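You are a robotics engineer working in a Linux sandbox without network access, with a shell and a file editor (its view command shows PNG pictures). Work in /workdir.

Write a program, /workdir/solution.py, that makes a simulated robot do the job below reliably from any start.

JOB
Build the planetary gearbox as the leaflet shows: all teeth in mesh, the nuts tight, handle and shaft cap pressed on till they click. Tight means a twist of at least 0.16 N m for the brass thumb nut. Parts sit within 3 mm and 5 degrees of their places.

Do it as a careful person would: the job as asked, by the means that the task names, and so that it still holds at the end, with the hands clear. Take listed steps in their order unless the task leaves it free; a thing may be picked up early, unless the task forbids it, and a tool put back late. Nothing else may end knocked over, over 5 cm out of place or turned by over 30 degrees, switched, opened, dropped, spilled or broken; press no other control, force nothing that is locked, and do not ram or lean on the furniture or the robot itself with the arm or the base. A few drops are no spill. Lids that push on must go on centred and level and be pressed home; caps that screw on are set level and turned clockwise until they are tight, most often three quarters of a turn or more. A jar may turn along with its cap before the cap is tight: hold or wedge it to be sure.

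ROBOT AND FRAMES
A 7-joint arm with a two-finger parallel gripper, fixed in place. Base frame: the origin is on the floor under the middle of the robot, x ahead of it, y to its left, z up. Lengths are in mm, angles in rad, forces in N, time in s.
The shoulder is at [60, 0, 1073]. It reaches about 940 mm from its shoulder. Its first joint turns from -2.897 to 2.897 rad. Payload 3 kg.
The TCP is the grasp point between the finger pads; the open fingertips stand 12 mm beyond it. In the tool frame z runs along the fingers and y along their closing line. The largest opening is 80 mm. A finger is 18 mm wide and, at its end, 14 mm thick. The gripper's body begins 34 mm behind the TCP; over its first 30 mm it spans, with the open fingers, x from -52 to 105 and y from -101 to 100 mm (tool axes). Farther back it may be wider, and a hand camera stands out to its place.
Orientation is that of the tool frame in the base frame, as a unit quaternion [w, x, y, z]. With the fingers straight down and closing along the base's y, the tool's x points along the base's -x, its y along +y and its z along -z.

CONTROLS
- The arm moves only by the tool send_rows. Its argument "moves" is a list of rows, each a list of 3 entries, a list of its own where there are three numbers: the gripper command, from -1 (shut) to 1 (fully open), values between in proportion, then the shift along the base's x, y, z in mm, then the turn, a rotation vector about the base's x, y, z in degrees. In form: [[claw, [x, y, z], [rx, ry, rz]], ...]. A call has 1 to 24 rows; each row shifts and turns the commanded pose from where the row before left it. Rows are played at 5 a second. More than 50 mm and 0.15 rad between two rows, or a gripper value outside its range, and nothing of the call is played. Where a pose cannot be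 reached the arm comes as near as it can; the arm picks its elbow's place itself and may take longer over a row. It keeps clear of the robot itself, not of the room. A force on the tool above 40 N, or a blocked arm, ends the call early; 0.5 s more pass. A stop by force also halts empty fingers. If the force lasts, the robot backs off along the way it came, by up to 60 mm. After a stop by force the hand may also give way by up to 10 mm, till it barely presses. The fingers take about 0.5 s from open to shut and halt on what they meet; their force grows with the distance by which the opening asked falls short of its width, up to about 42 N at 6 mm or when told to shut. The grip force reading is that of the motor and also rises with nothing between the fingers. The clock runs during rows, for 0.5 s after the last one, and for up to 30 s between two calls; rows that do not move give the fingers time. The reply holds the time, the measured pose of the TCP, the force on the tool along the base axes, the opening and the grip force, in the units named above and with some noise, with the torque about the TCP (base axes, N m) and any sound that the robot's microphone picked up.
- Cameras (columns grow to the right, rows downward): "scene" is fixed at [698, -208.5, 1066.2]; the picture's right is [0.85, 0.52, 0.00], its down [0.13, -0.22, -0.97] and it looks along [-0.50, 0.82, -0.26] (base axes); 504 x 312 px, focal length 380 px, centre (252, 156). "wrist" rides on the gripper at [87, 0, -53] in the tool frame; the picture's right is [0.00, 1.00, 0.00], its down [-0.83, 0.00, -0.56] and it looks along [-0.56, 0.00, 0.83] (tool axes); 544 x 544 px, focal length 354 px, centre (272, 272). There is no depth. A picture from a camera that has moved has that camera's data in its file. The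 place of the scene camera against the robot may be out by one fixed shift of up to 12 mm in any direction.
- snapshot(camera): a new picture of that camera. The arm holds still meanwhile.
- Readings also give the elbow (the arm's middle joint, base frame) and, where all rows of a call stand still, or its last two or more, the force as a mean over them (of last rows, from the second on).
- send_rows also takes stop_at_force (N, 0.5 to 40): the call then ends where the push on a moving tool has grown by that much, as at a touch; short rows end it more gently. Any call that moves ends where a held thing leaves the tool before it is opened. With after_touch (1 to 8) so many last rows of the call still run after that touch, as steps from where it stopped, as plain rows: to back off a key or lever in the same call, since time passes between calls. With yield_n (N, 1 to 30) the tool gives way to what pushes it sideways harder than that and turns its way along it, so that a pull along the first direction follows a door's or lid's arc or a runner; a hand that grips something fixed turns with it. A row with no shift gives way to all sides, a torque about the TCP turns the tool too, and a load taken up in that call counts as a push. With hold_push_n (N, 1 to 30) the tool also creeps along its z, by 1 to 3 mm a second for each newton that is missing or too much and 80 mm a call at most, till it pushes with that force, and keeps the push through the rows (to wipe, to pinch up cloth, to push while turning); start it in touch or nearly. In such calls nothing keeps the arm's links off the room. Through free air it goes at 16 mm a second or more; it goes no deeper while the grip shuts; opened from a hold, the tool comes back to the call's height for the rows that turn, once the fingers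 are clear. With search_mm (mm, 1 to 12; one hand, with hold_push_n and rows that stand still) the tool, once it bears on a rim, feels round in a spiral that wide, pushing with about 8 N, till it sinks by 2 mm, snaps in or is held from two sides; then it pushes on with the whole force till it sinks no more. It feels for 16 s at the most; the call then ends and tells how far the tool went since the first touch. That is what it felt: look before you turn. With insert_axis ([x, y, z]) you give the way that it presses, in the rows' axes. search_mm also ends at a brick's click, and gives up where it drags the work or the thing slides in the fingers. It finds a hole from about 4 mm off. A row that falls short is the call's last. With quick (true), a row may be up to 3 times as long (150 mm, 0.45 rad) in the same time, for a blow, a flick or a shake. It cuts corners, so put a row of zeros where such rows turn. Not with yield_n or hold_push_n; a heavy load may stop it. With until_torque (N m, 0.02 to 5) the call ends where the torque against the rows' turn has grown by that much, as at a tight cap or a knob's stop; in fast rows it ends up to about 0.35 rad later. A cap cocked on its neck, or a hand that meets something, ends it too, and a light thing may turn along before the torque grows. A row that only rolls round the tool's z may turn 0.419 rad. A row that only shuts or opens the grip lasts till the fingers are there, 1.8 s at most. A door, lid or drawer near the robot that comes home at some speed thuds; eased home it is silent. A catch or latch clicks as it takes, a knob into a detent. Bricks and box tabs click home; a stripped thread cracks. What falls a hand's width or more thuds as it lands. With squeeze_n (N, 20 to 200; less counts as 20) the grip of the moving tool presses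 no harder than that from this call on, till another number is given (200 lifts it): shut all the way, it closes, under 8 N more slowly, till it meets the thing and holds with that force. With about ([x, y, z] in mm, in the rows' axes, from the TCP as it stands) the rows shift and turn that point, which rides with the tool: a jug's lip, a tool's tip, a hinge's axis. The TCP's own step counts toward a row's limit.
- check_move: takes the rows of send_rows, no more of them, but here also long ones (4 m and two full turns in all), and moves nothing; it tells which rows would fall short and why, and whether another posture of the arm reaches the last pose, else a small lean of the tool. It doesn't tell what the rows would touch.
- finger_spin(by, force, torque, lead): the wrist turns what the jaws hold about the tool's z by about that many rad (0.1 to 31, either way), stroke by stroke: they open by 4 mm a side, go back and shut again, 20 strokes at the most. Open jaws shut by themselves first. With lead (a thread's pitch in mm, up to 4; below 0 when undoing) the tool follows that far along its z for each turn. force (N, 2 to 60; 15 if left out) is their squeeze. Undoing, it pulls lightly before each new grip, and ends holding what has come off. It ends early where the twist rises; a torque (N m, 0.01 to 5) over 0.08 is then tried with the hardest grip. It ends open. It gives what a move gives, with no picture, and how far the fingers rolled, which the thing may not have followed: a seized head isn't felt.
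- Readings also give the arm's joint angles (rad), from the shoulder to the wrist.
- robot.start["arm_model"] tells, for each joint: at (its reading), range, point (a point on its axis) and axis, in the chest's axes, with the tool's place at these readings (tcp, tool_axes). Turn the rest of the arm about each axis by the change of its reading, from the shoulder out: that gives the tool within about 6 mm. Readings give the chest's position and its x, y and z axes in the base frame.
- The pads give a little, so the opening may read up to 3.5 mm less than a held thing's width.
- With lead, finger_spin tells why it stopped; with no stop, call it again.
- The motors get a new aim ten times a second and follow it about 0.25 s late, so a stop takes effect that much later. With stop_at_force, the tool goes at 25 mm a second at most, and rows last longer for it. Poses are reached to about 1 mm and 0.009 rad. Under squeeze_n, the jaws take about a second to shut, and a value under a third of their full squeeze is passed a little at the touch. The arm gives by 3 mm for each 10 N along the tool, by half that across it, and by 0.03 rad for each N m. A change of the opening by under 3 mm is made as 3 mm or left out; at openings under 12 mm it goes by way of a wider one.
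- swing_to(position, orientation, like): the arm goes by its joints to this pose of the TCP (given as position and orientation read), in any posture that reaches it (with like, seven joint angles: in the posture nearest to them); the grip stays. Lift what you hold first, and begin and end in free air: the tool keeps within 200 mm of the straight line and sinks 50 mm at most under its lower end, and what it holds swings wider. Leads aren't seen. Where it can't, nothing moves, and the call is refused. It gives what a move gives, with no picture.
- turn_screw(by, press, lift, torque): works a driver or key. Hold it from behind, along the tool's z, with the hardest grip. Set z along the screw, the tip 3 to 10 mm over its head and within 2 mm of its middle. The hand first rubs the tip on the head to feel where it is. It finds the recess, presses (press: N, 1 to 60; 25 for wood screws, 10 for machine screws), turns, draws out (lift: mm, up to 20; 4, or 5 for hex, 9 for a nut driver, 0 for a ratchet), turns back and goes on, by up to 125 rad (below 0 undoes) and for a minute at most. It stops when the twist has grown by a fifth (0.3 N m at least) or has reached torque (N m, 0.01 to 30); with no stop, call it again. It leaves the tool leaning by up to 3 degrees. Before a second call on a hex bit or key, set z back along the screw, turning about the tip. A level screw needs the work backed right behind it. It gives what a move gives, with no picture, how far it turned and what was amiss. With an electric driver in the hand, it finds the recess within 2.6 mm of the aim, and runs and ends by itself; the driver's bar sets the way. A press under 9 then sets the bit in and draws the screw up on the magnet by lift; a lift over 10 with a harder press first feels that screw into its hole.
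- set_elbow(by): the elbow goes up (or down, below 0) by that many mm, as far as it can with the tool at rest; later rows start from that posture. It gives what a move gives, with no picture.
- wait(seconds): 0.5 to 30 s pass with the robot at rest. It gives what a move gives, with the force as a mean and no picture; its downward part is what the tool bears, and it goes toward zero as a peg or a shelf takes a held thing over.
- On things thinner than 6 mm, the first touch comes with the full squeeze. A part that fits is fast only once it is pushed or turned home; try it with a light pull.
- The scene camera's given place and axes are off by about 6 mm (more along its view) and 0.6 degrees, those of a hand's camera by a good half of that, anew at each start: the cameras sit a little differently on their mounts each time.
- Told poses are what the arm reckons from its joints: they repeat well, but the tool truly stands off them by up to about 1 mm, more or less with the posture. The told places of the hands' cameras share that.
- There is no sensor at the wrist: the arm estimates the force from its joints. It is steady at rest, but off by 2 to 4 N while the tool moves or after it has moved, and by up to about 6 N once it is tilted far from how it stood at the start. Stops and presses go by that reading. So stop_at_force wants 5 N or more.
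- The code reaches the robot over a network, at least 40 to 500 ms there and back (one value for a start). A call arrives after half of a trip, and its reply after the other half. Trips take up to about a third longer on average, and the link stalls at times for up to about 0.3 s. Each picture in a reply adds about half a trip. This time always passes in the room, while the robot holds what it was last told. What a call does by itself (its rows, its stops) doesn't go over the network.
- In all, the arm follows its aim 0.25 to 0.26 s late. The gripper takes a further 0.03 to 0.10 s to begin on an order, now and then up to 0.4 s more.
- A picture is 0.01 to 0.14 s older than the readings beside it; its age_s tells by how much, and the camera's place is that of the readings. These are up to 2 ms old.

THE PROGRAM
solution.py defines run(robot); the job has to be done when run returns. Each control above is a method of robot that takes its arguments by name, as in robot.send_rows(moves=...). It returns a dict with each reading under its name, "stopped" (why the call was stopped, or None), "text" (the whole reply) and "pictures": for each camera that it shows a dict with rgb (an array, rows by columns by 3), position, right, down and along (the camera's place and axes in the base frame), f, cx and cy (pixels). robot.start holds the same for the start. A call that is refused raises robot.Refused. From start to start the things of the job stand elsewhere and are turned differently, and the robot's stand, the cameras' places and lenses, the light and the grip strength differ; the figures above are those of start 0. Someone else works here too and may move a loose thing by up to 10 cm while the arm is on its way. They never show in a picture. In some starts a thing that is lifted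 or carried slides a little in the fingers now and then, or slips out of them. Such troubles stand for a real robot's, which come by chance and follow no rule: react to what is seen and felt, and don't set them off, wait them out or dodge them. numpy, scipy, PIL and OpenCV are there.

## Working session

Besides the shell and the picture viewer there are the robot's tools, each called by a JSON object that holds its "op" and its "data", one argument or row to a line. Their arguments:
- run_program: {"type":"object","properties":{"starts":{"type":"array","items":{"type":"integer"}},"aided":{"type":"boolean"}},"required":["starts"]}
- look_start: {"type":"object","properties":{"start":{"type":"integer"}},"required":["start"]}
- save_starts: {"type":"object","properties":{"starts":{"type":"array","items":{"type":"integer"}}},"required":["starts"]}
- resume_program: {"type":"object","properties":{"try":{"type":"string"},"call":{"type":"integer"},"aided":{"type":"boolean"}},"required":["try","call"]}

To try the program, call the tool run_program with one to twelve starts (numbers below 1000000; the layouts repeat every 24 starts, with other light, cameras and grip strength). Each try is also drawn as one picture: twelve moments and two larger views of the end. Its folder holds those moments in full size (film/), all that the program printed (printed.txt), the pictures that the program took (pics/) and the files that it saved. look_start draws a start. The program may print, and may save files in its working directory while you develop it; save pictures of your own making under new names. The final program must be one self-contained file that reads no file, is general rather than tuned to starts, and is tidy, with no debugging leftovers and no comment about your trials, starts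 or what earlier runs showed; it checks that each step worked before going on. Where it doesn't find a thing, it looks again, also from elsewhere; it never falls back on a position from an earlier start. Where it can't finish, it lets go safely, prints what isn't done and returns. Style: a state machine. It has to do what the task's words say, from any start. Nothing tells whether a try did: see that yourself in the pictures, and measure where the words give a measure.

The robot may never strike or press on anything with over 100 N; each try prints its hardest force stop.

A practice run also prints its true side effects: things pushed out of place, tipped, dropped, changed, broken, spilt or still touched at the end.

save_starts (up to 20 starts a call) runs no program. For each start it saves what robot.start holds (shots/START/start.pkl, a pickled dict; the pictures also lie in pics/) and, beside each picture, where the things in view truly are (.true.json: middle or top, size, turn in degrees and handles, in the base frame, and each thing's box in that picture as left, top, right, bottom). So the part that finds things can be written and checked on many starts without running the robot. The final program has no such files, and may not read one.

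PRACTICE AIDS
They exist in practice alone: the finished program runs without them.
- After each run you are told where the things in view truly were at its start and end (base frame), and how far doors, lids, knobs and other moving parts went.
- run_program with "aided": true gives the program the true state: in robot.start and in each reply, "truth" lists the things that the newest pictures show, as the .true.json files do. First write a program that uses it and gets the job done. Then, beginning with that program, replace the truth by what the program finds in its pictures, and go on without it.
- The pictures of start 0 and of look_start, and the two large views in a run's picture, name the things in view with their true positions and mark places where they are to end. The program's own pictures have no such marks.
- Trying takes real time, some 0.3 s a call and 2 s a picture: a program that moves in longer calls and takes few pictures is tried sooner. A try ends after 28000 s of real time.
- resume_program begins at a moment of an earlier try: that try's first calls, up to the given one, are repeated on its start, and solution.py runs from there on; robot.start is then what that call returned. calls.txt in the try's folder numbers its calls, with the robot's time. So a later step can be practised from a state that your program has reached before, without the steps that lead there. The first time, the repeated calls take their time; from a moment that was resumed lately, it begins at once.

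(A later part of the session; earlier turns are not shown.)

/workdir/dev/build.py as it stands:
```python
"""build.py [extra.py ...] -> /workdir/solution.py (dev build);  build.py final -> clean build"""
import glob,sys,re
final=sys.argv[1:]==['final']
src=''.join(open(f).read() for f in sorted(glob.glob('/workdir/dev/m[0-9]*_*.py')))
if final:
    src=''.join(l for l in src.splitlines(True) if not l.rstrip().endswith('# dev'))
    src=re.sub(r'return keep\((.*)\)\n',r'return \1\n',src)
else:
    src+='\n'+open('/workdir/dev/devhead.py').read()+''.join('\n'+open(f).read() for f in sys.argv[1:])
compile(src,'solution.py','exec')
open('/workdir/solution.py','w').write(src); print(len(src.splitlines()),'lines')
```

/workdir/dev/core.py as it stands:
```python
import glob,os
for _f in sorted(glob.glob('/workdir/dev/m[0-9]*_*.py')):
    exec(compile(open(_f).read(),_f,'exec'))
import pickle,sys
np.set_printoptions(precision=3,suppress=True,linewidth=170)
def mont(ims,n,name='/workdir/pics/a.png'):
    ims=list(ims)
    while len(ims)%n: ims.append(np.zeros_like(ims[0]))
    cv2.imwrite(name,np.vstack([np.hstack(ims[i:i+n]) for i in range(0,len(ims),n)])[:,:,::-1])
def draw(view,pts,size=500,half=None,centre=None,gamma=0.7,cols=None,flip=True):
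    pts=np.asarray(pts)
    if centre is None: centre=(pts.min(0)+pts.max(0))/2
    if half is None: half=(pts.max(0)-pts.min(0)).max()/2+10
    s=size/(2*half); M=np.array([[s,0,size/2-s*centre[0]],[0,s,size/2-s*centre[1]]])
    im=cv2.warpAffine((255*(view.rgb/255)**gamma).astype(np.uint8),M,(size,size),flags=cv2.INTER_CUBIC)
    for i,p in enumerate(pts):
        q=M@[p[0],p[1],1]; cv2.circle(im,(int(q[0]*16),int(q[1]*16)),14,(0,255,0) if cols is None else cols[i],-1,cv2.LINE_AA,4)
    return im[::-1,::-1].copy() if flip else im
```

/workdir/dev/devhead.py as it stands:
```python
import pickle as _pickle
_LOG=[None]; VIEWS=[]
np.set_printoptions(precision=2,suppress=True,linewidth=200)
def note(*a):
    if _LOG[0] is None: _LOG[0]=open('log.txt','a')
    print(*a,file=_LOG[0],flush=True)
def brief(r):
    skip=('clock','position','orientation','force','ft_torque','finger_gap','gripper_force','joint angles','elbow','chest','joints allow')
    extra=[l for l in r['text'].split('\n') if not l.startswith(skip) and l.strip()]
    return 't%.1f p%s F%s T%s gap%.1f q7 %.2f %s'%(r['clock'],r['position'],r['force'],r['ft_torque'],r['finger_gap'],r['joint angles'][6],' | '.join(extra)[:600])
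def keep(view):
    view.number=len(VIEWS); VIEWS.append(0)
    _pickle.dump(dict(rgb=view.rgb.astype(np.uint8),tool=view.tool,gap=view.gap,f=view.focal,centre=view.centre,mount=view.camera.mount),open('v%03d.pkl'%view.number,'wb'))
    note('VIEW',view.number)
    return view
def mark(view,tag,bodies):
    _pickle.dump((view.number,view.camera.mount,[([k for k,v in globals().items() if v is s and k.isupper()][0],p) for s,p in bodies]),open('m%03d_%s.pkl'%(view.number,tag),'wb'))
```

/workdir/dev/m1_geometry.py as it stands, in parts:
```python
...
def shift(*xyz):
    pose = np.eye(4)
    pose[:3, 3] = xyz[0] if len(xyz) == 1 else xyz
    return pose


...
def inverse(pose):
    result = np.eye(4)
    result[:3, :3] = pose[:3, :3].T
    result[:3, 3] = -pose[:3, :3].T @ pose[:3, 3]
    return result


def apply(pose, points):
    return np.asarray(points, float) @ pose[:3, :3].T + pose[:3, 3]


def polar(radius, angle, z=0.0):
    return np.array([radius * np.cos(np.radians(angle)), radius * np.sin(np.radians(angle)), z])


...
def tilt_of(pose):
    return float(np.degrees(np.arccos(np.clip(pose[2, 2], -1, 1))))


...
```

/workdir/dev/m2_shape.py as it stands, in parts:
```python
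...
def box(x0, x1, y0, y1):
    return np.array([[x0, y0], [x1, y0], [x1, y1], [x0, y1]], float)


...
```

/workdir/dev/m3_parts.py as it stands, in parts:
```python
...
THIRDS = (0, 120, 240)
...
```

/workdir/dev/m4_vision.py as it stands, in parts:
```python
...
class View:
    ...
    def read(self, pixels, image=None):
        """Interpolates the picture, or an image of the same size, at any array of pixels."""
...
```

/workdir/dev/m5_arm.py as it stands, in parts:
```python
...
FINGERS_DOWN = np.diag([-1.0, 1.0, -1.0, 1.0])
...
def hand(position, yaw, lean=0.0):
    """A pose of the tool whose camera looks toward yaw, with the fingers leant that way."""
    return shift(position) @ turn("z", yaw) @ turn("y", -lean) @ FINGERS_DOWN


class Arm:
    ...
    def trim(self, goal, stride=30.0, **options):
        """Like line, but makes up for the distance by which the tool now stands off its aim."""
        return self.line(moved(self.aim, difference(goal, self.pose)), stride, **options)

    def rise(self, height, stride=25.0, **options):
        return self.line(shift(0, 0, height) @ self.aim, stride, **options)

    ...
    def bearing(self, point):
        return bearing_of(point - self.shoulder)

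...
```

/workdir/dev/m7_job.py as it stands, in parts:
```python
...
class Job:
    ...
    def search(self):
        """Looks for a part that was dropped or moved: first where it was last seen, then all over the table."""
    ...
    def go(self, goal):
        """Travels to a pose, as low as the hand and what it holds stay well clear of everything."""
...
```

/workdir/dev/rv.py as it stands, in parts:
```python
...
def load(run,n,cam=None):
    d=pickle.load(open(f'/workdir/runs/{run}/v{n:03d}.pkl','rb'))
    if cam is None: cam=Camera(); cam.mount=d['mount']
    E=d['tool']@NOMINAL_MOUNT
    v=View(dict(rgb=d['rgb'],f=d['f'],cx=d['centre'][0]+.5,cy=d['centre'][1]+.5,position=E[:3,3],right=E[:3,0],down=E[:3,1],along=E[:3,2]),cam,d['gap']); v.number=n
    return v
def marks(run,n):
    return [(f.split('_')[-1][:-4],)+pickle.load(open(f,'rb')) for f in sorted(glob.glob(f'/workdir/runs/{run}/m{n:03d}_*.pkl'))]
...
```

```bash
cd /workdir; awk '/===== choose/{f=1} f' runs/008_start3/log.txt | grep -v "miss \[" | cut -c1-210 | sed -n 1,150p
```

```text
===== choose collar 48.3
PLAN collar (np.float64(28.9), array([612.18,  72.04, 761.91,  18.11,   0.12,   0.12]))
===== approach collar 48.3
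send_rows {} t66.4 p[248.4, 581.9, 809.2] F[-1.8, 2.7, 1.7] T[-0.27, -0.22, -0.12] gap56.0 q7 0.03 
VIEW 17
RESIGHT [ 0.02  0.68 -1.72  0.18 -0.14 -0.  ] 0.6421405496269691 [0.67]
send_rows {} t68.0 p[249.2, 582.7, 792.7] F[-1.4, -0.7, -0.2] T[0.26, -0.05, -0.13] gap35.0 q7 0.04 
send_rows {'stop_at_force': 8} t70.0 p[248.6, 583.2, 764.9] F[-1.7, -0.4, 2.1] T[0.23, -0.19, 0.01] gap35.0 q7 0.06 
VIEW 18
DOWN [-0.07  0.98 -2.04  0.73 -0.07 -0.  ] 0.49559352255580486
send_rows {'stop_at_force': 8} t71.5 p[248.1, 582.8, 760.1] F[-1.1, 1.4, 1.1] T[0.0, -0.06, 0.06] gap35.0 q7 0.07 
===== take collar 71.5
send_rows {} t72.5 p[248.1, 582.7, 760.0] F[-1.1, 1.5, 1.1] T[-0.02, -0.06, 0.08] gap20.4 q7 0.07 mean force: [-1.17, 1.48, 1.15]
send_rows {} t73.9 p[248.7, 582.7, 773.8] F[0.3, 0.2, 0.9] T[0.05, 0.07, -0.15] gap20.4 q7 0.06 
===== carry collar 73.9
send_rows {} t75.9 p[332.4, 597.8, 826.0] F[-1.6, 0.6, 0.2] T[-0.03, -0.12, -0.07] gap0.0 q7 0.09 stopped in row 6: the held thing left the tool; the commanded pose is now the measured one
DROPPED
===== search collar 75.9
SETBACK it cannot be found
send_rows {} t78.5 p[319.2, 571.5, 890.5] F[0.2, 0.0, 0.0] T[0.01, 0.14, -0.06] gap80.0 q7 1.04 
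VIEW 19
send_rows {} t82.2 p[315.7, 561.5, 930.0] F[-0.5, -0.8, 0.4] T[0.25, -0.05, -0.09] gap80.0 q7 -0.39 
VIEW 20
send_rows {} t84.4 p[286.9, 497.6, 890.1] F[0.3, -0.6, 2.9] T[0.2, -0.04, 0.03] gap80.0 q7 0.17 
VIEW 21
BOX True [ 0.54  0.21 -0.25  0.01  0.01  0.03  0.  ] [0.78]
  seen collar [298.4  585.8  746.95] 0.667825165802997 (array([296.19, 586.56, 744.63]), 31, np.True_)
DETECT collar [(array([296.19, 586.56, 744.63]), 31)]
===== choose collar 84.4
PLAN collar (np.float64(30.7), array([631.08,  67.77, 761.74,  68.25,   1.38,  -0.55]))
===== approach collar 84.4
send_rows {} t93.7 p[298.7, 584.6, 810.3] F[0.0, 2.0, 2.7] T[-0.18, 0.0, -0.05] gap56.0 q7 -0.84 
VIEW 22
RESIGHT [-1.63  1.11 -1.5   1.02  3.86  1.32] 0.6270486068472351 [0.93]
send_rows {} t95.3 p[298.6, 585.5, 792.1] F[-1.4, 1.6, 2.0] T[-0.15, -0.17, -0.1] gap35.0 q7 -0.90 
send_rows {'stop_at_force': 8} t97.3 p[297.6, 585.0, 764.3] F[0.4, 1.0, 2.5] T[-0.1, -0.05, 0.09] gap35.0 q7 -0.89 
VIEW 23
DOWN [-1.24  0.92 -0.85  1.11  3.15  0.51] 0.41530427787899216
send_rows {'stop_at_force': 8} t98.5 p[298.6, 584.5, 760.9] F[-1.2, 1.3, 2.0] T[-0.13, -0.26, -0.08] gap35.0 q7 -0.87 
===== take collar 98.5
send_rows {} t99.5 p[298.7, 584.4, 760.8] F[0.1, 0.5, 0.9] T[-0.12, 0.05, -0.22] gap20.7 q7 -0.86 mean force: [-0.17, 0.85, 1.34]
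send_rows {} t100.9 p[298.4, 584.5, 774.9] F[0.4, -0.5, 0.8] T[0.05, -0.07, -0.22] gap20.7 q7 -0.86 
===== carry collar 100.9
send_rows {} t106.7 p[487.0, 597.2, 861.7] F[1.4, 0.0, 2.6] T[-0.24, 0.0, -0.07] gap20.7 q7 1.02 
send_rows {} t107.7 p[496.7, 595.8, 849.6] F[0.8, 0.7, 3.9] T[-0.33, -0.12, -0.04] gap20.7 q7 1.11 
===== align collar 107.7
VIEW 24
BOX True [-1.21  0.01 -0.31  0.01 -0.01  0.02  0.  ] [0.67]
HELD [ 0.18  0.29 -0.27  0.36  0.7   0.  ] 0.6249913324340111
OFFSET [ 1.53  0.43 82.68 -0.02  0.93 -0.  ] drop 19.66959619408061
send_rows {} t108.9 p[495.8, 595.0, 845.7] F[1.1, 0.7, 2.9] T[-0.27, -0.09, 0.18] gap20.7 q7 1.11 
send_rows {} t109.9 p[494.3, 596.3, 843.9] F[1.4, -0.1, 1.9] T[-0.26, -0.13, 0.12] gap20.7 q7 1.11 
send_rows {} t110.7 p[495.3, 595.2, 842.8] F[-0.3, 0.2, 2.8] T[-0.2, -0.2, 0.08] gap20.7 q7 1.11 
===== lower collar 110.7
send_rows {'stop_at_force': 8} t112.5 p[495.5, 595.2, 834.1] F[1.2, -0.2, 2.1] T[-0.15, 0.04, 0.12] gap20.7 q7 1.10 
send_rows {'stop_at_force': 12} t116.3 p[495.4, 595.1, 786.8] F[2.2, -0.7, 1.1] T[0.04, 0.17, 0.13] gap20.7 q7 1.09 
===== release collar 116.3
send_rows {} t117.7 p[495.4, 595.1, 786.9] F[2.2, -0.7, 1.1] T[0.03, 0.17, 0.16] gap27.7 q7 1.09 mean force: [2.17, -0.66, 1.09]
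===== retreat collar 117.7
send_rows {} t119.7 p[495.1, 595.3, 846.8] F[-0.2, 0.2, 1.6] T[-0.19, -0.14, -0.08] gap27.7 q7 1.11 
send_rows {} t120.7 p[495.3, 595.4, 847.1] F[0.1, 0.7, 1.9] T[-0.22, -0.08, -0.05] gap79.6 q7 1.11 mean force: [0.1, 0.68, 1.89]
===== check collar 120.7
VIEW 25
BOX True [-0.08  0.11  0.13 -0.02 -0.01  0.06  0.  ] [0.74]
CHECK [ 0.08 -0.33 -1.02  0.56  0.53  0.  ] 0.6755583668844688
===== choose carrier 120.7
PLAN carrier (np.float64(15.7), array([765.57,  68.95, 761.87,  83.64,  -7.91,   0.94]))
===== approach carrier 120.7
send_rows {} t128.0 p[349.1, 706.5, 817.8] F[-2.1, -0.6, 1.7] T[0.2, -0.32, -0.19] gap49.5 q7 -0.98 
send_rows {} t129.3 p[335.4, 714.5, 810.2] F[-0.8, -0.3, 0.0] T[0.04, -0.04, -0.15] gap49.5 q7 -1.16 
VIEW 26
RESIGHT [-0.08  0.16 -0.71 -0.06  0.01 -0.13] 0.7456569558653284 [0.84]
send_rows {} t130.4 p[335.1, 714.4, 792.8] F[-0.6, 0.0, 0.0] T[0.11, -0.05, -0.07] gap28.5 q7 -1.16 
send_rows {'stop_at_force': 8} t132.4 p[334.7, 714.6, 766.0] F[-1.5, 1.3, 0.9] T[0.05, -0.19, 0.0] gap28.5 q7 -1.16 
VIEW 27
DOWN [ 0.03  0.24 -0.52 -0.03  0.08 -0.15] 0.7076280884153141
send_rows {'stop_at_force': 8} t133.7 p[334.4, 714.1, 761.5] F[-2.7, -2.0, 1.1] T[0.33, -0.26, 0.07] gap28.5 q7 -1.16 
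===== take carrier 133.7
send_rows {} t134.8 p[334.6, 715.1, 762.0] F[-2.0, -0.6, 1.4] T[0.28, -0.22, -0.09] gap14.8 q7 -1.16 mean force: [-1.76, -0.36, 1.04]
send_rows {} t136.2 p[335.1, 715.1, 775.2] F[-0.3, 1.8, 1.2] T[-0.02, 0.05, -0.17] gap14.8 q7 -1.16 
===== carry carrier 136.2
send_rows {} t138.3 p[362.7, 690.6, 857.2] F[-0.9, 0.1, 1.1] T[0.08, -0.03, -0.09] gap0.0 q7 -1.35 stopped in row 5: the held thing left the tool; the commanded pose is now the measured one
DROPPED
===== search carrier 138.3
SETBACK it cannot be found
send_rows {} t143.1 p[350.5, 662.6, 889.6] F[-0.4, 0.8, 2.7] T[-0.07, 0.05, -0.21] gap80.0 q7 0.97 
VIEW 28
send_rows {} t146.8 p[346.4, 654.0, 929.8] F[-1.4, 0.4, -0.2] T[0.09, -0.21, -0.1] gap80.0 q7 -0.48 
VIEW 29
send_rows {} t149.0 p[318.9, 589.6, 889.0] F[-1.0, 0.1, 1.9] T[0.06, -0.16, 0.1] gap80.0 q7 0.14 
VIEW 30
BOX True [ 0.91 -0.53  0.55  0.04  0.02 -0.18  0.  ] [0.79 0.8 ]
  seen carrier [328.7  716.6  758.95] 0.7221225328753039 (array([330.47, 720.8 , 747.35]), 0, np.True_)
DETECT carrier [(array([330.47, 720.8 , 747.35]), 0)]
===== choose carrier 149.0
PLAN carrier (np.float64(12.2), array([741.78,  68.5 , 761.5 ,  24.05,   3.06,  -7.36]))
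===== approach carrier 149.0
send_rows {} t153.5 p[332.4, 689.5, 809.2] F[-1.4, 0.5, 2.6] T[-0.18, -0.12, -0.2] gap50.1 q7 -0.23 
VIEW 31
RESIGHT [-0.04  0.45 -0.72  0.21  0.2   0.08] 0.7546686344273005 [0.72]
send_rows {} t154.6 p[331.5, 691.4, 792.3] F[0.9, -0.3, 2.7] T[-0.06, 0.06, -0.08] gap29.0 q7 -0.23 
send_rows {'stop_at_force': 8} t156.6 p[331.4, 690.6, 765.5] F[-0.5, 0.2, 1.2] T[-0.1, -0.16, -0.06] gap29.0 q7 -0.23 
VIEW 32
DOWN [-0.06  0.16 -0.41  0.16  0.15  0.03] 0.6022037207970736
send_rows {'stop_at_force': 8} t157.8 p[331.8, 689.1, 760.6] F[-0.2, 0.3, 0.7] T[-0.02, 0.0, -0.08] gap29.0 q7 -0.23 
===== take carrier 157.8
send_rows {} t158.9 p[331.8, 689.2, 760.7] F[-0.2, 0.3, 0.7] T[-0.02, 0.01, -0.1] gap14.8 q7 -0.23 mean force: [-0.25, 0.27, 0.64]
send_rows {} t160.3 p[331.5, 689.7, 774.9] F[-0.5, 1.0, 1.2] T[-0.05, -0.01, -0.33] gap14.8 q7 -0.23 
===== carry carrier 160.3
send_rows {} t164.1 p[461.7, 583.8, 845.9] F[0.3, 0.5, 2.0] T[0.02, 0.16, 0.05] gap14.8 q7 0.74 
===== align carrier 164.1
VIEW 33
BOX True [-0.08  0.54 -0.42 -0.   -0.04  0.05  0.  ] [0.71 0.65]
HELD [ 0.69 -0.06  0.16  0.46  0.36 -0.04] 0.6062065298149211
OFFSET [-0.29 -1.47 73.4  -0.56  0.16 -0.02] drop 8.107721304662265
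send_rows {} t165.2 p[461.6, 586.1, 843.4] F[-2.1, 0.8, 1.5] T[0.02, -0.19, 0.02] gap14.8 q7 0.74 
send_rows {} t166.0 p[462.2, 585.2, 841.1] F[-1.7, 0.0, 1.9] T[0.0, -0.05, 0.06] gap14.8 q7 0.73 
===== lower carrier 166.0
send_rows {'stop_at_force': 8} t167.9 p[461.4, 585.2, 832.4] F[-1.9, 0.6, 0.7] T[-0.1, 0.03, -0.05] gap14.8 q7 0.74 
send_rows {'stop_at_force': 12} t172.2 p[461.2, 585.2, 780.8] F[-5.4, -0.2, 2.4] T[-0.1, -0.12, 0.0] gap14.8 q7 0.77 
===== release carrier 172.2
send_rows {} t173.5 p[462.3, 584.7, 781.0] F[0.5, -0.2, 1.6] T[-0.08, 0.07, -0.09] gap21.8 q7 0.76 mean force: [-0.56, -0.03, 1.52]
===== retreat carrier 173.5
send_rows {} t175.5 p[462.4, 584.5, 843.9] F[-1.7, 0.8, 0.7] T[0.01, -0.13, -0.33] gap21.8 q7 0.74 
send_rows {} t176.7 p[462.5, 584.7, 844.3] F[-1.7, 0.9, 0.8] T[0.02, -0.13, -0.33] gap80.0 q7 0.74 mean force: [-1.72, 0.88, 0.78]
===== check carrier 176.7
VIEW 34
BOX True [-0.    0.02  0.05 -0.01  0.    0.07  0.  ] [0.69 0.05]
CHECK [ 0.22  0.04  0.09  0.09 -0.32 -0.52] 0.8177040284647804
===== choose bearing 176.7
PLAN bearing (np.float64(0.2), array([752.58,  79.49, 764.8 ,   3.92,   0.13,   0.21]))
PLAN bearing (np.float64(0.3), array([723.12,  75.91, 763.88,   9.2 ,  -0.02,   0.18]))
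PLAN bearing (np.float64(2.8), array([784.98,  82.78, 764.65,   2.76,   0.11,   0.15]))
===== approach bearing 176.7
send_rows {} t181.4 p[196.4, 739.4, 811.9] F[-0.9, 0.8, 0.0] T[0.03, -0.09, -0.06] gap56.0 q7 0.11 
VIEW 35
RESIGHT [-0.4   0.01 -1.21  0.26 -0.17 -0.  ] 0.45096990138246934 [0.89]
send_rows {} t183.0 p[197.4, 740.0, 795.4] F[-0.7, -0.1, -0.3] T[0.04, -0.08, -0.11] gap35.0 q7 0.12 
send_rows {'stop_at_force': 8} t185.1 p[196.7, 739.8, 769.3] F[0.3, 1.7, 0.0] T[-0.12, -0.04, -0.13] gap35.0 q7 0.11 
VIEW 36
DOWN [-0.51 -0.42 -0.58  0.48 -0.25 -0.  ] 0.38539696592881034
send_rows {'stop_at_force': 8} t186.5 p[196.2, 739.8, 763.8] F[-0.1, 0.1, 0.6] T[0.08, 0.06, -0.03] gap35.0 q7 0.12 
===== take bearing 186.5
send_rows {} t187.5 p[196.2, 739.9, 763.7] F[-0.1, 0.1, 0.5] T[0.09, 0.06, -0.02] gap20.8 q7 0.12 mean force: [-0.14, 0.17, 0.56]
send_rows {} t188.9 p[196.5, 739.5, 777.6] F[-1.1, -0.4, -0.7] T[0.08, -0.06, -0.18] gap20.8 q7 0.12 
===== carry bearing 188.9
send_rows {} t193.4 p[494.2, 633.6, 844.9] F[-0.8, 1.1, 0.1] T[-0.07, 0.03, -0.24] gap20.8 q7 0.15 
===== align bearing 193.4
VIEW 37
BOX True [-0.06 -0.04  0.07  0.02  0.05  0.06  0.05] [0.73 0.   0.67]
```

```bash
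cd /workdir; awk '/===== align bearing/{f=1} f' runs/008_start3/log.txt | grep -v "miss \[" | cut -c1-190 | sed -n 1,62p; python dev/rv.py 008_start3 35 36 37 38 39 40
```

```text
===== align bearing 193.4
VIEW 37
BOX True [-0.06 -0.04  0.07  0.02  0.05  0.06  0.05] [0.73 0.   0.67]
HELD [-0.46 -0.4   0.15  0.02  1.2  -0.  ] 0.7573235745226915
OFFSET [-0.73  0.59 67.5  -0.75  0.59  0.  ] drop 0.0827831654115267
send_rows {} t195.2 p[496.5, 632.4, 841.7] F[0.9, 1.1, -0.5] T[-0.16, 0.17, -0.04] gap20.8 q7 0.15 
send_rows {'stop_at_force': 10} t197.5 p[494.5, 633.8, 802.4] F[-1.3, 1.5, 2.7] T[-0.06, -0.01, 0.08] gap20.8 q7 0.15 
===== align bearing 197.5
VIEW 38
BOX True [-0.06 -0.14  0.1  -0.02 -0.01  0.04 -0.06] [0.68 0.   0.61]
HELD [-0.03  0.    0.11  0.02  0.52 -0.  ] 0.6617470185592751
OFFSET [-0.28  1.05 24.81 -0.39  0.39  0.  ] drop 0.2824240769037369
send_rows {} t198.6 p[494.6, 632.5, 800.4] F[-1.5, 0.0, 1.7] T[0.02, -0.09, 0.07] gap20.8 q7 0.16 
===== lower bearing 198.6
send_rows {'stop_at_force': 8} t200.8 p[494.5, 633.7, 790.8] F[0.2, 2.7, 2.3] T[0.19, -0.08, 0.09] gap20.8 q7 0.15 
send_rows {'stop_at_force': 12} t202.6 p[495.9, 635.4, 787.3] F[1.3, -0.4, 2.9] T[0.02, 0.12, 0.02] gap20.7 q7 0.15 stopped in row 5: the force on the tool changed by as much as was asked; t
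send_rows {'stop_at_force': 12} t204.2 p[495.4, 635.7, 786.3] F[0.7, 1.6, 13.2] T[0.02, 0.16, -0.03] gap20.7 q7 0.15 
===== back_off bearing 204.2
SETBACK it does not go onto its seat
send_rows {} t205.6 p[494.1, 632.4, 793.3] F[-1.5, -0.3, 1.0] T[-0.03, -0.06, -0.18] gap20.7 q7 0.15 
===== align bearing 205.6
VIEW 39
BOX True [-0.27 -0.1   0.06 -0.03 -0.03 -0.08  0.88] [0.67 0.   0.57]
HELD [-0.15  0.06 -0.03 -0.15 -0.71  0.  ] 0.6850808585717372
OFFSET [ 0.09 -0.32 15.69  0.81 -0.13  0.  ] drop 0.0
send_rows {} t206.7 p[494.4, 632.9, 800.8] F[-0.2, -0.5, 1.6] T[0.08, 0.06, -0.17] gap20.7 q7 0.16 
===== lower bearing 206.7
send_rows {'stop_at_force': 8} t209.0 p[494.3, 634.0, 790.4] F[1.3, 2.0, 3.2] T[0.21, 0.13, 0.09] gap20.7 q7 0.15 
send_rows {'stop_at_force': 12} t210.8 p[494.3, 635.0, 786.3] F[-1.7, 3.5, 2.6] T[-0.06, -0.22, -0.09] gap20.7 q7 0.16 stopped in row 5: the force on the tool changed by as much as was asked
send_rows {'stop_at_force': 12} t212.5 p[494.2, 635.0, 785.9] F[0.1, 4.1, 3.4] T[-0.02, 0.03, -0.13] gap20.7 q7 0.16 stopped in row 4: the force on the tool changed by as much as was asked; 
===== back_off bearing 212.5
SETBACK it does not go onto its seat
send_rows {} t214.0 p[494.1, 632.4, 803.8] F[-1.1, -0.4, 0.6] T[0.08, -0.09, -0.19] gap20.7 q7 0.15 
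===== align bearing 214.0
VIEW 40
BOX True [ 0.02  0.22 -0.16 -0.01 -0.02 -0.11 -1.03] [0.62 0.   0.54]
HELD [-0.89 -0.01 -0.7  -0.34 -5.1   0.  ] 0.6246818732508852
SLID [-1.25  0.   -0.52 -0.38 -6.11  0.03] 0.6431785271969089
OFFSET [-0.68 -0.68 26.99  3.78 -2.8   0.09] drop 0.0
send_rows {} t215.5 p[494.7, 633.3, 799.3] F[-1.6, 1.1, 2.6] T[-0.1, -0.15, -0.07] gap20.7 q7 0.13 
===== lower bearing 215.5
send_rows {'stop_at_force': 6} t217.1 p[495.0, 633.5, 792.1] F[-0.7, 1.3, 2.5] T[0.01, -0.16, 0.13] gap20.7 q7 0.13 
send_rows {'stop_at_force': 12} t219.1 p[494.7, 635.5, 786.4] F[-0.1, 3.6, 1.5] T[0.06, -0.12, -0.02] gap20.7 q7 0.13 stopped in row 6: the force on the tool changed by as much as was asked;
send_rows {'stop_at_force': 12} t220.7 p[494.3, 635.6, 786.3] F[-0.1, 4.7, 2.9] T[0.02, -0.1, -0.17] gap20.7 q7 0.14 stopped in row 4: the force on the tool changed by as much as was asked; 
===== back_off bearing 220.7
SETBACK it does not go onto its seat
send_rows {} t222.2 p[494.6, 632.9, 801.6] F[0.4, 0.9, 0.0] T[-0.07, 0.12, -0.19] gap20.7 q7 0.13 
===== align bearing 222.2
VIEW 41
BOX True [ 0.11 -0.1   0.16  0.   -0.01  0.02 -1.73] [0.65 0.   0.62]
HELD [-0.2   0.03 -0.02 -0.    0.39  0.  ] 0.6229533742484168
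OFFSET [-1.2   0.32 24.63 -0.95  0.11  0.  ] drop 0.0
send_rows {} t223.3 p[496.5, 632.8, 800.4] F[-0.8, 0.2, 2.2] T[-0.05, -0.06, -0.23] gap20.7 q7 0.13 
send_rows {} t224.1 p[495.2, 632.3, 797.6] F[-0.9, 0.0, 1.3] T[0.01, -0.01, -0.08] gap20.7 q7 0.13 
send_rows {} t224.9 p[496.4, 632.8, 796.6] F[-1.3, 0.0, 1.4] T[-0.05, -0.21, -0.07] gap20.7 q7 0.13 
===== lower bearing 224.9
send_rows {'stop_at_force': 6} t226.4 p[495.7, 632.8, 792.8] F[-0.4, 0.2, 2.7] T[0.05, -0.04, -0.04] gap20.7 q7 0.13 
send_rows {'hold_push_n': 8, 'search_mm': 3, 'insert_axis': [0, 0, -1]} t232.4 p[496.2, 636.6, 784.3] F[-0.1, -0.3, 2.1] T[0.06, -0.06, 0.01] gap20.5 q7 0.12 mean force: [-1.46, 1.61, 8.22] 
send_rows {'stop_at_force': 12} t233.9 p[496.5, 636.5, 784.3] F[-1.3, 0.0, 3.6] T[-0.07, -0.14, -0.12] gap20.5 q7 0.13 stopped in row 3: the force on the tool changed by as much as was asked
send_rows {'stop_at_force': 12} t235.3 p[496.7, 636.5, 784.2] F[0.3, -0.1, 4.3] T[-0.07, -0.02, -0.1] gap20.5 q7 0.13 stopped in row 3: the force on the tool changed by as much as was asked;
===== back_off bearing 235.3
SETBACK it does not go onto its seat
```

View /workdir/pics/a.png

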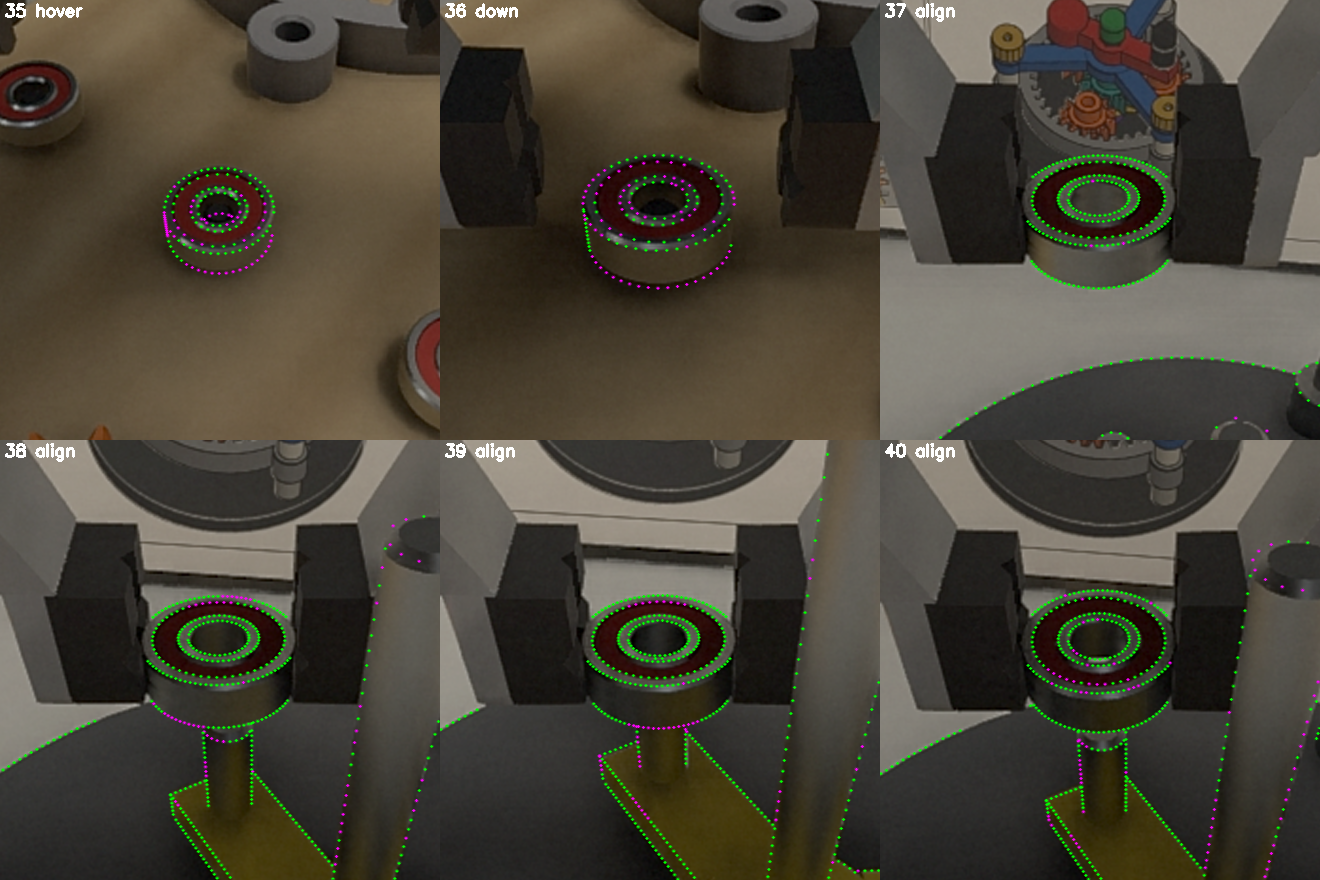

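```bash
cd /workdir; cat > dev/t15.py <<'E'
exec(open('/workdir/dev/rv.py').read().split("if __name__")[0])
import re
for run in ('008_start3','008_start5'):
    L=open(f'/workdir/runs/{run}/log.txt').read().split('\n'); n=None; state=''
    for l in L:
        if l.startswith('VIEW'): n=int(l.split()[1])
        if l.startswith('====='): state=l
        if 'lower' in state and l.startswith('send_rows') and ('stopped' in l or 'hold_push' in l):
            p=np.array(eval(re.search(r' p(\[.*?\])',l).group(1))); v=load(run,n); foot=marks(run,n)[-1][3][0][1]
            T=v.tool.copy(); T[:3,3]=p
            print(run,n,state[12:22],'shaft',apply(inverse(T),apply(foot,[0,0,86])).round(1),'posts',[apply(inverse(T),apply(foot,polar(74,a,73))).round(0).tolist() for a in THIRDS],'tilt %.1f'%tilt_of(T@FINGERS_DOWN),re.search(r' F(\[.*?\])',l).group(1))
E
python dev/t15.py; ls runs/005_start0 | head; cat runs/005_start0/printed.txt | cut -c1-160 | head -70
```

```text
008_start3 38 bearing 19 shaft [ 32.5 -18.2 -38.4] posts [[-31.0, -55.0, -24.0], [33.0, 56.0, -25.0], [97.0, -56.0, -27.0]] tilt 1.3 [1.3, -0.4, 2.9]
008_start3 39 bearing 20 shaft [ 31.  -18.9 -39.8] posts [[-33.0, -56.0, -25.0], [32.0, 55.0, -26.0], [95.0, -56.0, -29.0]] tilt 1.9 [-1.7, 3.5, 2.6]
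008_start3 39 bearing 20 shaft [ 31.  -19.  -40.2] posts [[-33.0, -56.0, -25.0], [32.0, 55.0, -27.0], [95.0, -56.0, -30.0]] tilt 1.9 [0.1, 4.1, 3.4]
008_start3 40 bearing 21 shaft [ 32.3 -19.2 -38.7] posts [[-32.0, -56.0, -25.0], [33.0, 55.0, -26.0], [96.0, -56.0, -27.0]] tilt 0.7 [-0.1, 3.6, 1.5]
008_start3 40 bearing 21 shaft [ 32.1 -19.6 -38.8] posts [[-32.0, -56.0, -25.0], [32.0, 54.0, -26.0], [96.0, -57.0, -27.0]] tilt 0.7 [-0.1, 4.7, 2.9]
008_start3 41 bearing 22 shaft [ 37.5 -19.2 -37.7] posts [[-27.0, -56.0, -29.0], [37.0, 55.0, -25.0], [100.0, -56.0, -20.0]] tilt 4.5 [-0.1, -0.3, 2.1]
008_start3 41 bearing 22 shaft [ 37.6 -18.9 -37.6] posts [[-27.0, -56.0, -29.0], [37.0, 55.0, -25.0], [100.0, -56.0, -20.0]] tilt 4.5 [-1.3, 0.0, 3.6]
008_start3 41 bearing 22 shaft [ 37.8 -18.7 -37.7] posts [[-27.0, -55.0, -29.0], [37.0, 55.0, -25.0], [101.0, -56.0, -20.0]] tilt 4.5 [0.3, -0.1, 4.3]
008_start3 48 bearing 26 shaft [ 31.8 -19.4 -39.2] posts [[-32.0, -56.0, -24.0], [33.0, 55.0, -26.0], [96.0, -57.0, -29.0]] tilt 2.0 [0.5, 0.6, 2.4]
008_start3 48 bearing 26 shaft [ 31.9 -19.1 -39.2] posts [[-32.0, -56.0, -24.0], [33.0, 55.0, -26.0], [96.0, -57.0, -29.0]] tilt 2.0 [0.3, 0.2, 3.1]
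008_start3 55 bearing 30 shaft [ 38.7  -7.7 -37.5] posts [[-14.0, -60.0, -27.0], [20.0, 64.0, -24.0], [110.0, -28.0, -23.0]] tilt 1.8 [-1.5, 0.5, 2.3]
008_start3 60 bearing 34 shaft [ 33.4  19.3 -39.4] posts [[-30.0, -18.0, -26.0], [33.0, 93.0, -26.0], [98.0, -17.0, -27.0]] tilt 0.2 [-1.6, 0.1, 4.6]
008_start3 61 bearing 35 shaft [ 33.   19.3 -39.9] posts [[-31.0, -18.0, -27.0], [33.0, 93.0, -27.0], [97.0, -17.0, -27.0]] tilt 0.3 [0.1, -0.2, 3.1]
008_start3 61 bearing 35 shaft [ 33.2  19.1 -39.9] posts [[-31.0, -18.0, -27.0], [33.0, 93.0, -27.0], [98.0, -18.0, -27.0]] tilt 0.3 [-0.4, 0.0, 2.7]
008_start5 28 bearing 14 shaft [ 34.7  19.3 -38.6] posts [[34.0, -55.0, -26.0], [-29.0, 57.0, -26.0], [99.0, 55.0, -24.0]] tilt 1.0 [-0.8, -1.5, 0.7]
008_start5 28 bearing 14 shaft [ 34.9  19.2 -38.7] posts [[34.0, -55.0, -26.0], [-29.0, 57.0, -26.0], [99.0, 55.0, -25.0]] tilt 1.0 [-0.7, -1.7, 0.3]
008_start5 29 bearing 15 shaft [ 30.2  19.6 -39.6] posts [[29.0, -54.0, -27.0], [-33.0, 57.0, -26.0], [95.0, 56.0, -27.0]] tilt 0.6 [0.9, 0.5, 0.4]
008_start5 29 bearing 15 shaft [ 30.3  19.6 -40.4] posts [[30.0, -54.0, -27.0], [-33.0, 57.0, -27.0], [95.0, 56.0, -28.0]] tilt 0.6 [0.8, 0.5, 1.0]
008_start5 32 bearing 16 shaft [ 54.3   2.7 -25.1] posts [[15.0, -61.0, -26.0], [16.0, 67.0, -26.0], [119.0, 2.0, 13.0]] tilt 20.8 [-2.2, -0.9, 0.0]
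008_start5 37 bearing 22 shaft [ 36.7 -15.9 -37. ] posts [[-28.0, -53.0, -25.0], [36.0, 58.0, -25.0], [100.0, -53.0, -22.0]] tilt 1.6 [0.0, -0.3, 1.6]
008_start5 37 bearing 22 shaft [ 36.7 -15.9 -37.2] posts [[-28.0, -53.0, -25.0], [36.0, 58.0, -25.0], [100.0, -53.0, -22.0]] tilt 1.6 [-0.5, 0.0, 1.7]
008_start5 38 bearing 22 shaft [ 35.5 -15.4 -37.9] posts [[-29.0, -52.0, -25.0], [36.0, 59.0, -25.0], [100.0, -52.0, -25.0]] tilt 0.2 [0.5, -1.4, 1.5]
008_start5 38 bearing 22 shaft [ 35.6 -15.3 -38. ] posts [[-29.0, -52.0, -25.0], [36.0, 59.0, -25.0], [100.0, -52.0, -25.0]] tilt 0.2 [0.6, -1.2, 0.3]
008_start5 39 bearing 23 shaft [ 35.2 -15.7 -37.8] posts [[-29.0, -53.0, -24.0], [35.0, 58.0, -25.0], [99.0, -53.0, -25.0]] tilt 0.5 [-0.1, -0.5, -0.6]
008_start5 39 bearing 23 shaft [ 35.4 -15.6 -38.4] posts [[-29.0, -52.0, -25.0], [36.0, 58.0, -26.0], [100.0, -53.0, -26.0]] tilt 0.5 [0.6, 0.4, -0.1]
008_start5 40 bearing 24 shaft [ 34.9 -15.8 -38.4] posts [[-29.0, -53.0, -24.0], [35.0, 58.0, -25.0], [99.0, -53.0, -27.0]] tilt 1.1 [2.0, -0.7, 1.2]
008_start5 40 bearing 24 shaft [ 35.  -15.7 -38.6] posts [[-29.0, -53.0, -24.0], [35.0, 58.0, -26.0], [99.0, -53.0, -27.0]] tilt 1.1 [2.7, -1.6, 1.8]
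008_start5 44 bearing 28 shaft [ 36.3 -14.9 -36.7] posts [[-28.0, -52.0, -24.0], [36.0, 59.0, -24.0], [100.0, -52.0, -23.0]] tilt 0.4 [-0.4, -0.2, 1.8]
008_start5 44 bearing 28 shaft [ 36.6 -15.2 -37.3] posts [[-28.0, -52.0, -25.0], [37.0, 59.0, -25.0], [101.0, -52.0, -24.0]] tilt 0.4 [-1.1, -0.8, 2.5]
008_start5 45 bearing 29 shaft [ 36.2 -13.6 -37. ] posts [[-28.0, -50.0, -24.0], [37.0, 60.0, -24.0], [100.0, -51.0, -24.0]] tilt 0.2 [2.8, 2.5, -0.1]
008_start5 45 bearing 29 shaft [ 36.8 -14.  -38.3] posts [[-27.0, -51.0, -25.0], [37.0, 60.0, -25.0], [101.0, -51.0, -25.0]] tilt 0.2 [0.0, 0.9, 1.7]
008_start5 46 bearing 30 shaft [ 37.1 -13.4 -36.8] posts [[-27.0, -50.0, -25.0], [37.0, 61.0, -24.0], [101.0, -50.0, -23.0]] tilt 0.7 [1.0, 0.6, 0.6]
008_start5 46 bearing 30 shaft [ 37.4 -13.6 -37.5] posts [[-27.0, -51.0, -25.0], [37.0, 60.0, -25.0], [101.0, -51.0, -24.0]] tilt 0.7 [0.2, -0.7, 3.0]
008_start5 47 bearing 31 shaft [ 36.4 -11.4 -37.4] posts [[-28.0, -48.0, -25.0], [36.0, 63.0, -24.0], [100.0, -48.0, -24.0]] tilt 0.2 [2.8, 2.3, -0.8]
008_start5 47 bearing 31 shaft [ 36.6 -11.7 -38.6] posts [[-27.0, -49.0, -26.0], [37.0, 62.0, -25.0], [101.0, -49.0, -26.0]] tilt 0.2 [1.0, -0.6, 0.8]
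calls.txt
film
film.png
log.txt
pics
printed.txt
solution.py
v000.pkl
v001.pkl
v002.pkl
```

```bash
cd /workdir; cat > dev/x4.py <<'E'
def run(robot):
    job=Job(robot); job.choose=lambda:None
    job.detect=lambda *a:None; job.sweep=lambda rows:[]
    job.run()
    arm=job.arm; top=apply(job.box.foot,[0,0,86]); yaw=arm.bearing(top)
    arm.opening=0
    out=[]
    pts=[(x,0) for x in (-58,-50,-40,-32,-27,27,31,35,40,46,54,64,76,90,104)]+[(x,y) for y in (18,28,38,50) for x in (-42,-30,30,42,60)]+[(42,-28),(-42,-28),(-42,-18)]
    job.go(shift(0,0,40)@hand(top,yaw))
    for x,y in pts:
        T=lambda z: hand(top,yaw)@shift(-x,-y,-z)
        arm.trim(shift(0,0,45)@T(-20),20); arm.trim(T(-28),15)
        ok=arm.trim(T(-46),1.0,stop_at_force=5)
        p=apply(inverse(arm.pose),top)
        note('PROBE',x,y,'free' if ok else 'touch',p.round(1),arm.force)
        arm.rise(max(0,top[2]+25-arm.pose[2,3]),15)
E
python dev/build.py dev/x4.py
```

```text
1885 lines
```

{"op": "run_program", "data": {
  "starts": [5],
  "aided": true
}}

```text
start 5: the program ran to its end; ended at 353 s after 163 calls; force stops 1, the hardest at 40 N; side effects: none; picture: runs/009_start5/film.png
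truly, at the start (base frame, mm): gearbox foot middle [399.0, 561.0, 783.0], turned 144.0 degrees; thrust collar middle [210.0, 695.0, 752.0], turned -39.0 degrees; planet carrier middle [280.0, 732.0, 766.0], turned 135.0 degrees; ring gear middle [168.0, 800.0, 755.0], turned -45.0 degrees; planet gear middle [-23.0, 759.0, 752.0], turned 148.0 degrees; planet bearing middle [91.0, 706.0, 755.0], turned -45.0 degrees; planet gear middle [62.0, 642.0, 760.0], turned -45.0 degrees; planet bearing middle [130.0, 667.0, 755.0], turned -45.0 degrees; planet gear middle [96.0, 581.0, 760.0], turned 87.0 degrees; sun gear middle [576.0, 486.0, 773.0], turned 151.0 degrees; gearbox bridge middle [616.0, 362.0, 758.0], turned -45.0 degrees; spacer sleeve middle [436.0, 416.0, 755.0], turned 137.0 degrees; spacer sleeve middle [474.0, 208.0, 755.0], turned -87.0 degrees; spacer sleeve middle [512.0, 400.0, 755.0], turned 77.0 degrees; gearbox crank middle [545.0, 252.0, 760.0], turned -45.0 degrees; brass thumb nut middle [475.0, 265.0, 754.0], turned -52.0 degrees
truly, at the end (base frame, mm): gearbox foot middle [399.0, 561.0, 783.0], turned 144.0 degrees; planet carrier middle [280.0, 732.0, 766.0], turned 135.0 degrees; ring gear middle [168.0, 800.0, 755.0], turned -45.0 degrees; planet gear middle [-23.0, 759.0, 752.0], turned 148.0 degrees; planet gear middle [62.0, 642.0, 760.0], turned -45.0 degrees; planet gear middle [96.0, 581.0, 760.0], turned 87.0 degrees; sun gear middle [576.0, 486.0, 773.0], turned 151.0 degrees; gearbox bridge middle [616.0, 362.0, 758.0], turned -45.0 degrees; spacer sleeve middle [436.0, 416.0, 755.0], turned 137.0 degrees; spacer sleeve middle [474.0, 208.0, 755.0], turned -87.0 degrees; spacer sleeve middle [512.0, 400.0, 755.0],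 turned 77.0 degrees; gearbox crank middle [545.0, 252.0, 760.0], turned -45.0 degrees; brass thumb nut middle [475.0, 265.0, 754.0], turned -52.0 degrees; brass thumb nut middle [500.0, 323.0, 754.0], turned 44.0 degrees; brass thumb nut middle [532.0, 204.0, 754.0], turned 60.0 degrees; crank handle middle [386.0, 378.0, 757.0], turned 35.0 degrees
```

```bash
cd /workdir; grep PROBE runs/009_start5/log.txt
```

```text
PROBE -58 0 free [-57.6  -1.  -46.3] [ 0.7  0.4 -0.2]
PROBE -50 0 touch [-49.7  -0.8 -44.5] [-1.2  0.3 -0.6]
PROBE -40 0 free [-39.5  -0.2 -44.8] [-0.5  1.3  0.7]
PROBE -32 0 free [-31.1  -0.4 -44.8] [-0.2  0.6  0.5]
PROBE -27 0 touch [-26.3  -0.8 -45.8] [0.8 0.4 1.2]
PROBE 27 0 free [ 26.8  -0.  -46.3] [-2.1  0.   1.4]
PROBE 31 0 free [ 30.5  -0.4 -46.1] [1. 1. 0.]
PROBE 35 0 free [ 34.    0.5 -46.3] [1.2 0.9 1.9]
PROBE 40 0 free [ 39.8   0.3 -46.3] [-0.2  0.9 -0.7]
PROBE 46 0 free [ 45.6  -0.8 -46.2] [ 0.8  1.  -0.5]
PROBE 54 0 free [ 54.9  -0.5 -46.5] [0.  1.6 0.7]
PROBE 64 0 free [ 64.5   0.5 -47.5] [ 0.5  0.2 -0.6]
PROBE 76 0 free [ 75.5   1.  -47.1] [0.4 0.3 0.3]
PROBE 90 0 free [ 90.4   0.  -47.6] [-1.5 -2.3  0. ]
PROBE 104 0 free [103.5  -1.5 -46.7] [ 0.6  1.2 -1. ]
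PROBE -42 18 touch [-41.4  19.4 -45.1] [-1.2 -0.2 -0.6]
PROBE -30 18 free [-29.9  17.1 -44.6] [-1.4 -1.2  2. ]
PROBE 30 18 free [ 30.9  18.2 -46. ] [-0.5  2.3  0.1]
PROBE 42 18 free [ 43.2  17.7 -46.3] [1.6 0.2 2.6]
PROBE 60 18 free [ 59.8  18.4 -46.7] [ 1.1 -0.9 -1.1]
PROBE -42 28 free [-42.   27.5 -46.1] [-0.6  0.2 -0.9]
PROBE -30 28 free [-29.   27.6 -46.9] [-0.7 -0.2 -1.9]
PROBE 30 28 free [ 29.5  27.9 -46.4] [-1.1  0.5  0.1]
PROBE 42 28 free [ 42.5  27.3 -46.2] [-0.5  0.5  0.6]
PROBE 60 28 free [ 60.7  27.9 -45.7] [-0.9  1.5  0.6]
PROBE -42 38 free [-40.9  38.1 -46.3] [ 1.2 -0.3  0.2]
PROBE -30 38 free [-30.3  38.  -46.8] [-0.7 -0.3 -0.7]
PROBE 30 38 free [ 30.4  38.2 -46.3] [-0.5  1.1 -1.1]
PROBE 42 38 free [ 41.3  38.8 -45.9] [ 0.3  1.5 -0.2]
PROBE 60 38 free [ 60.2  37.8 -46.1] [ 0.6 -0.2  1.6]
PROBE -42 50 free [-41.2  50.5 -46. ] [1.8 0.3 1.1]
PROBE -30 50 free [-30.1  49.7 -45.5] [0.4 1.3 0. ]
PROBE 30 50 touch [ 31.3  48.  -15.9] [-2.   0.6 -1.2]
PROBE 42 50 touch [ 43.2  50.2 -29.9] [-0.4  2.6 -2.2]
PROBE 60 50 free [ 60.3  50.7 -46.2] [-1.3 -0.2 -2.5]
PROBE 42 -28 free [ 41.7 -27.6 -45.7] [ 1.7  0.6 -0.6]
PROBE -42 -28 free [-42.4 -28.2 -47. ] [ 1.1  1.3 -1.5]
PROBE -42 -18 free [-42.3 -18.1 -44.6] [0.  0.5 3.1]
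```

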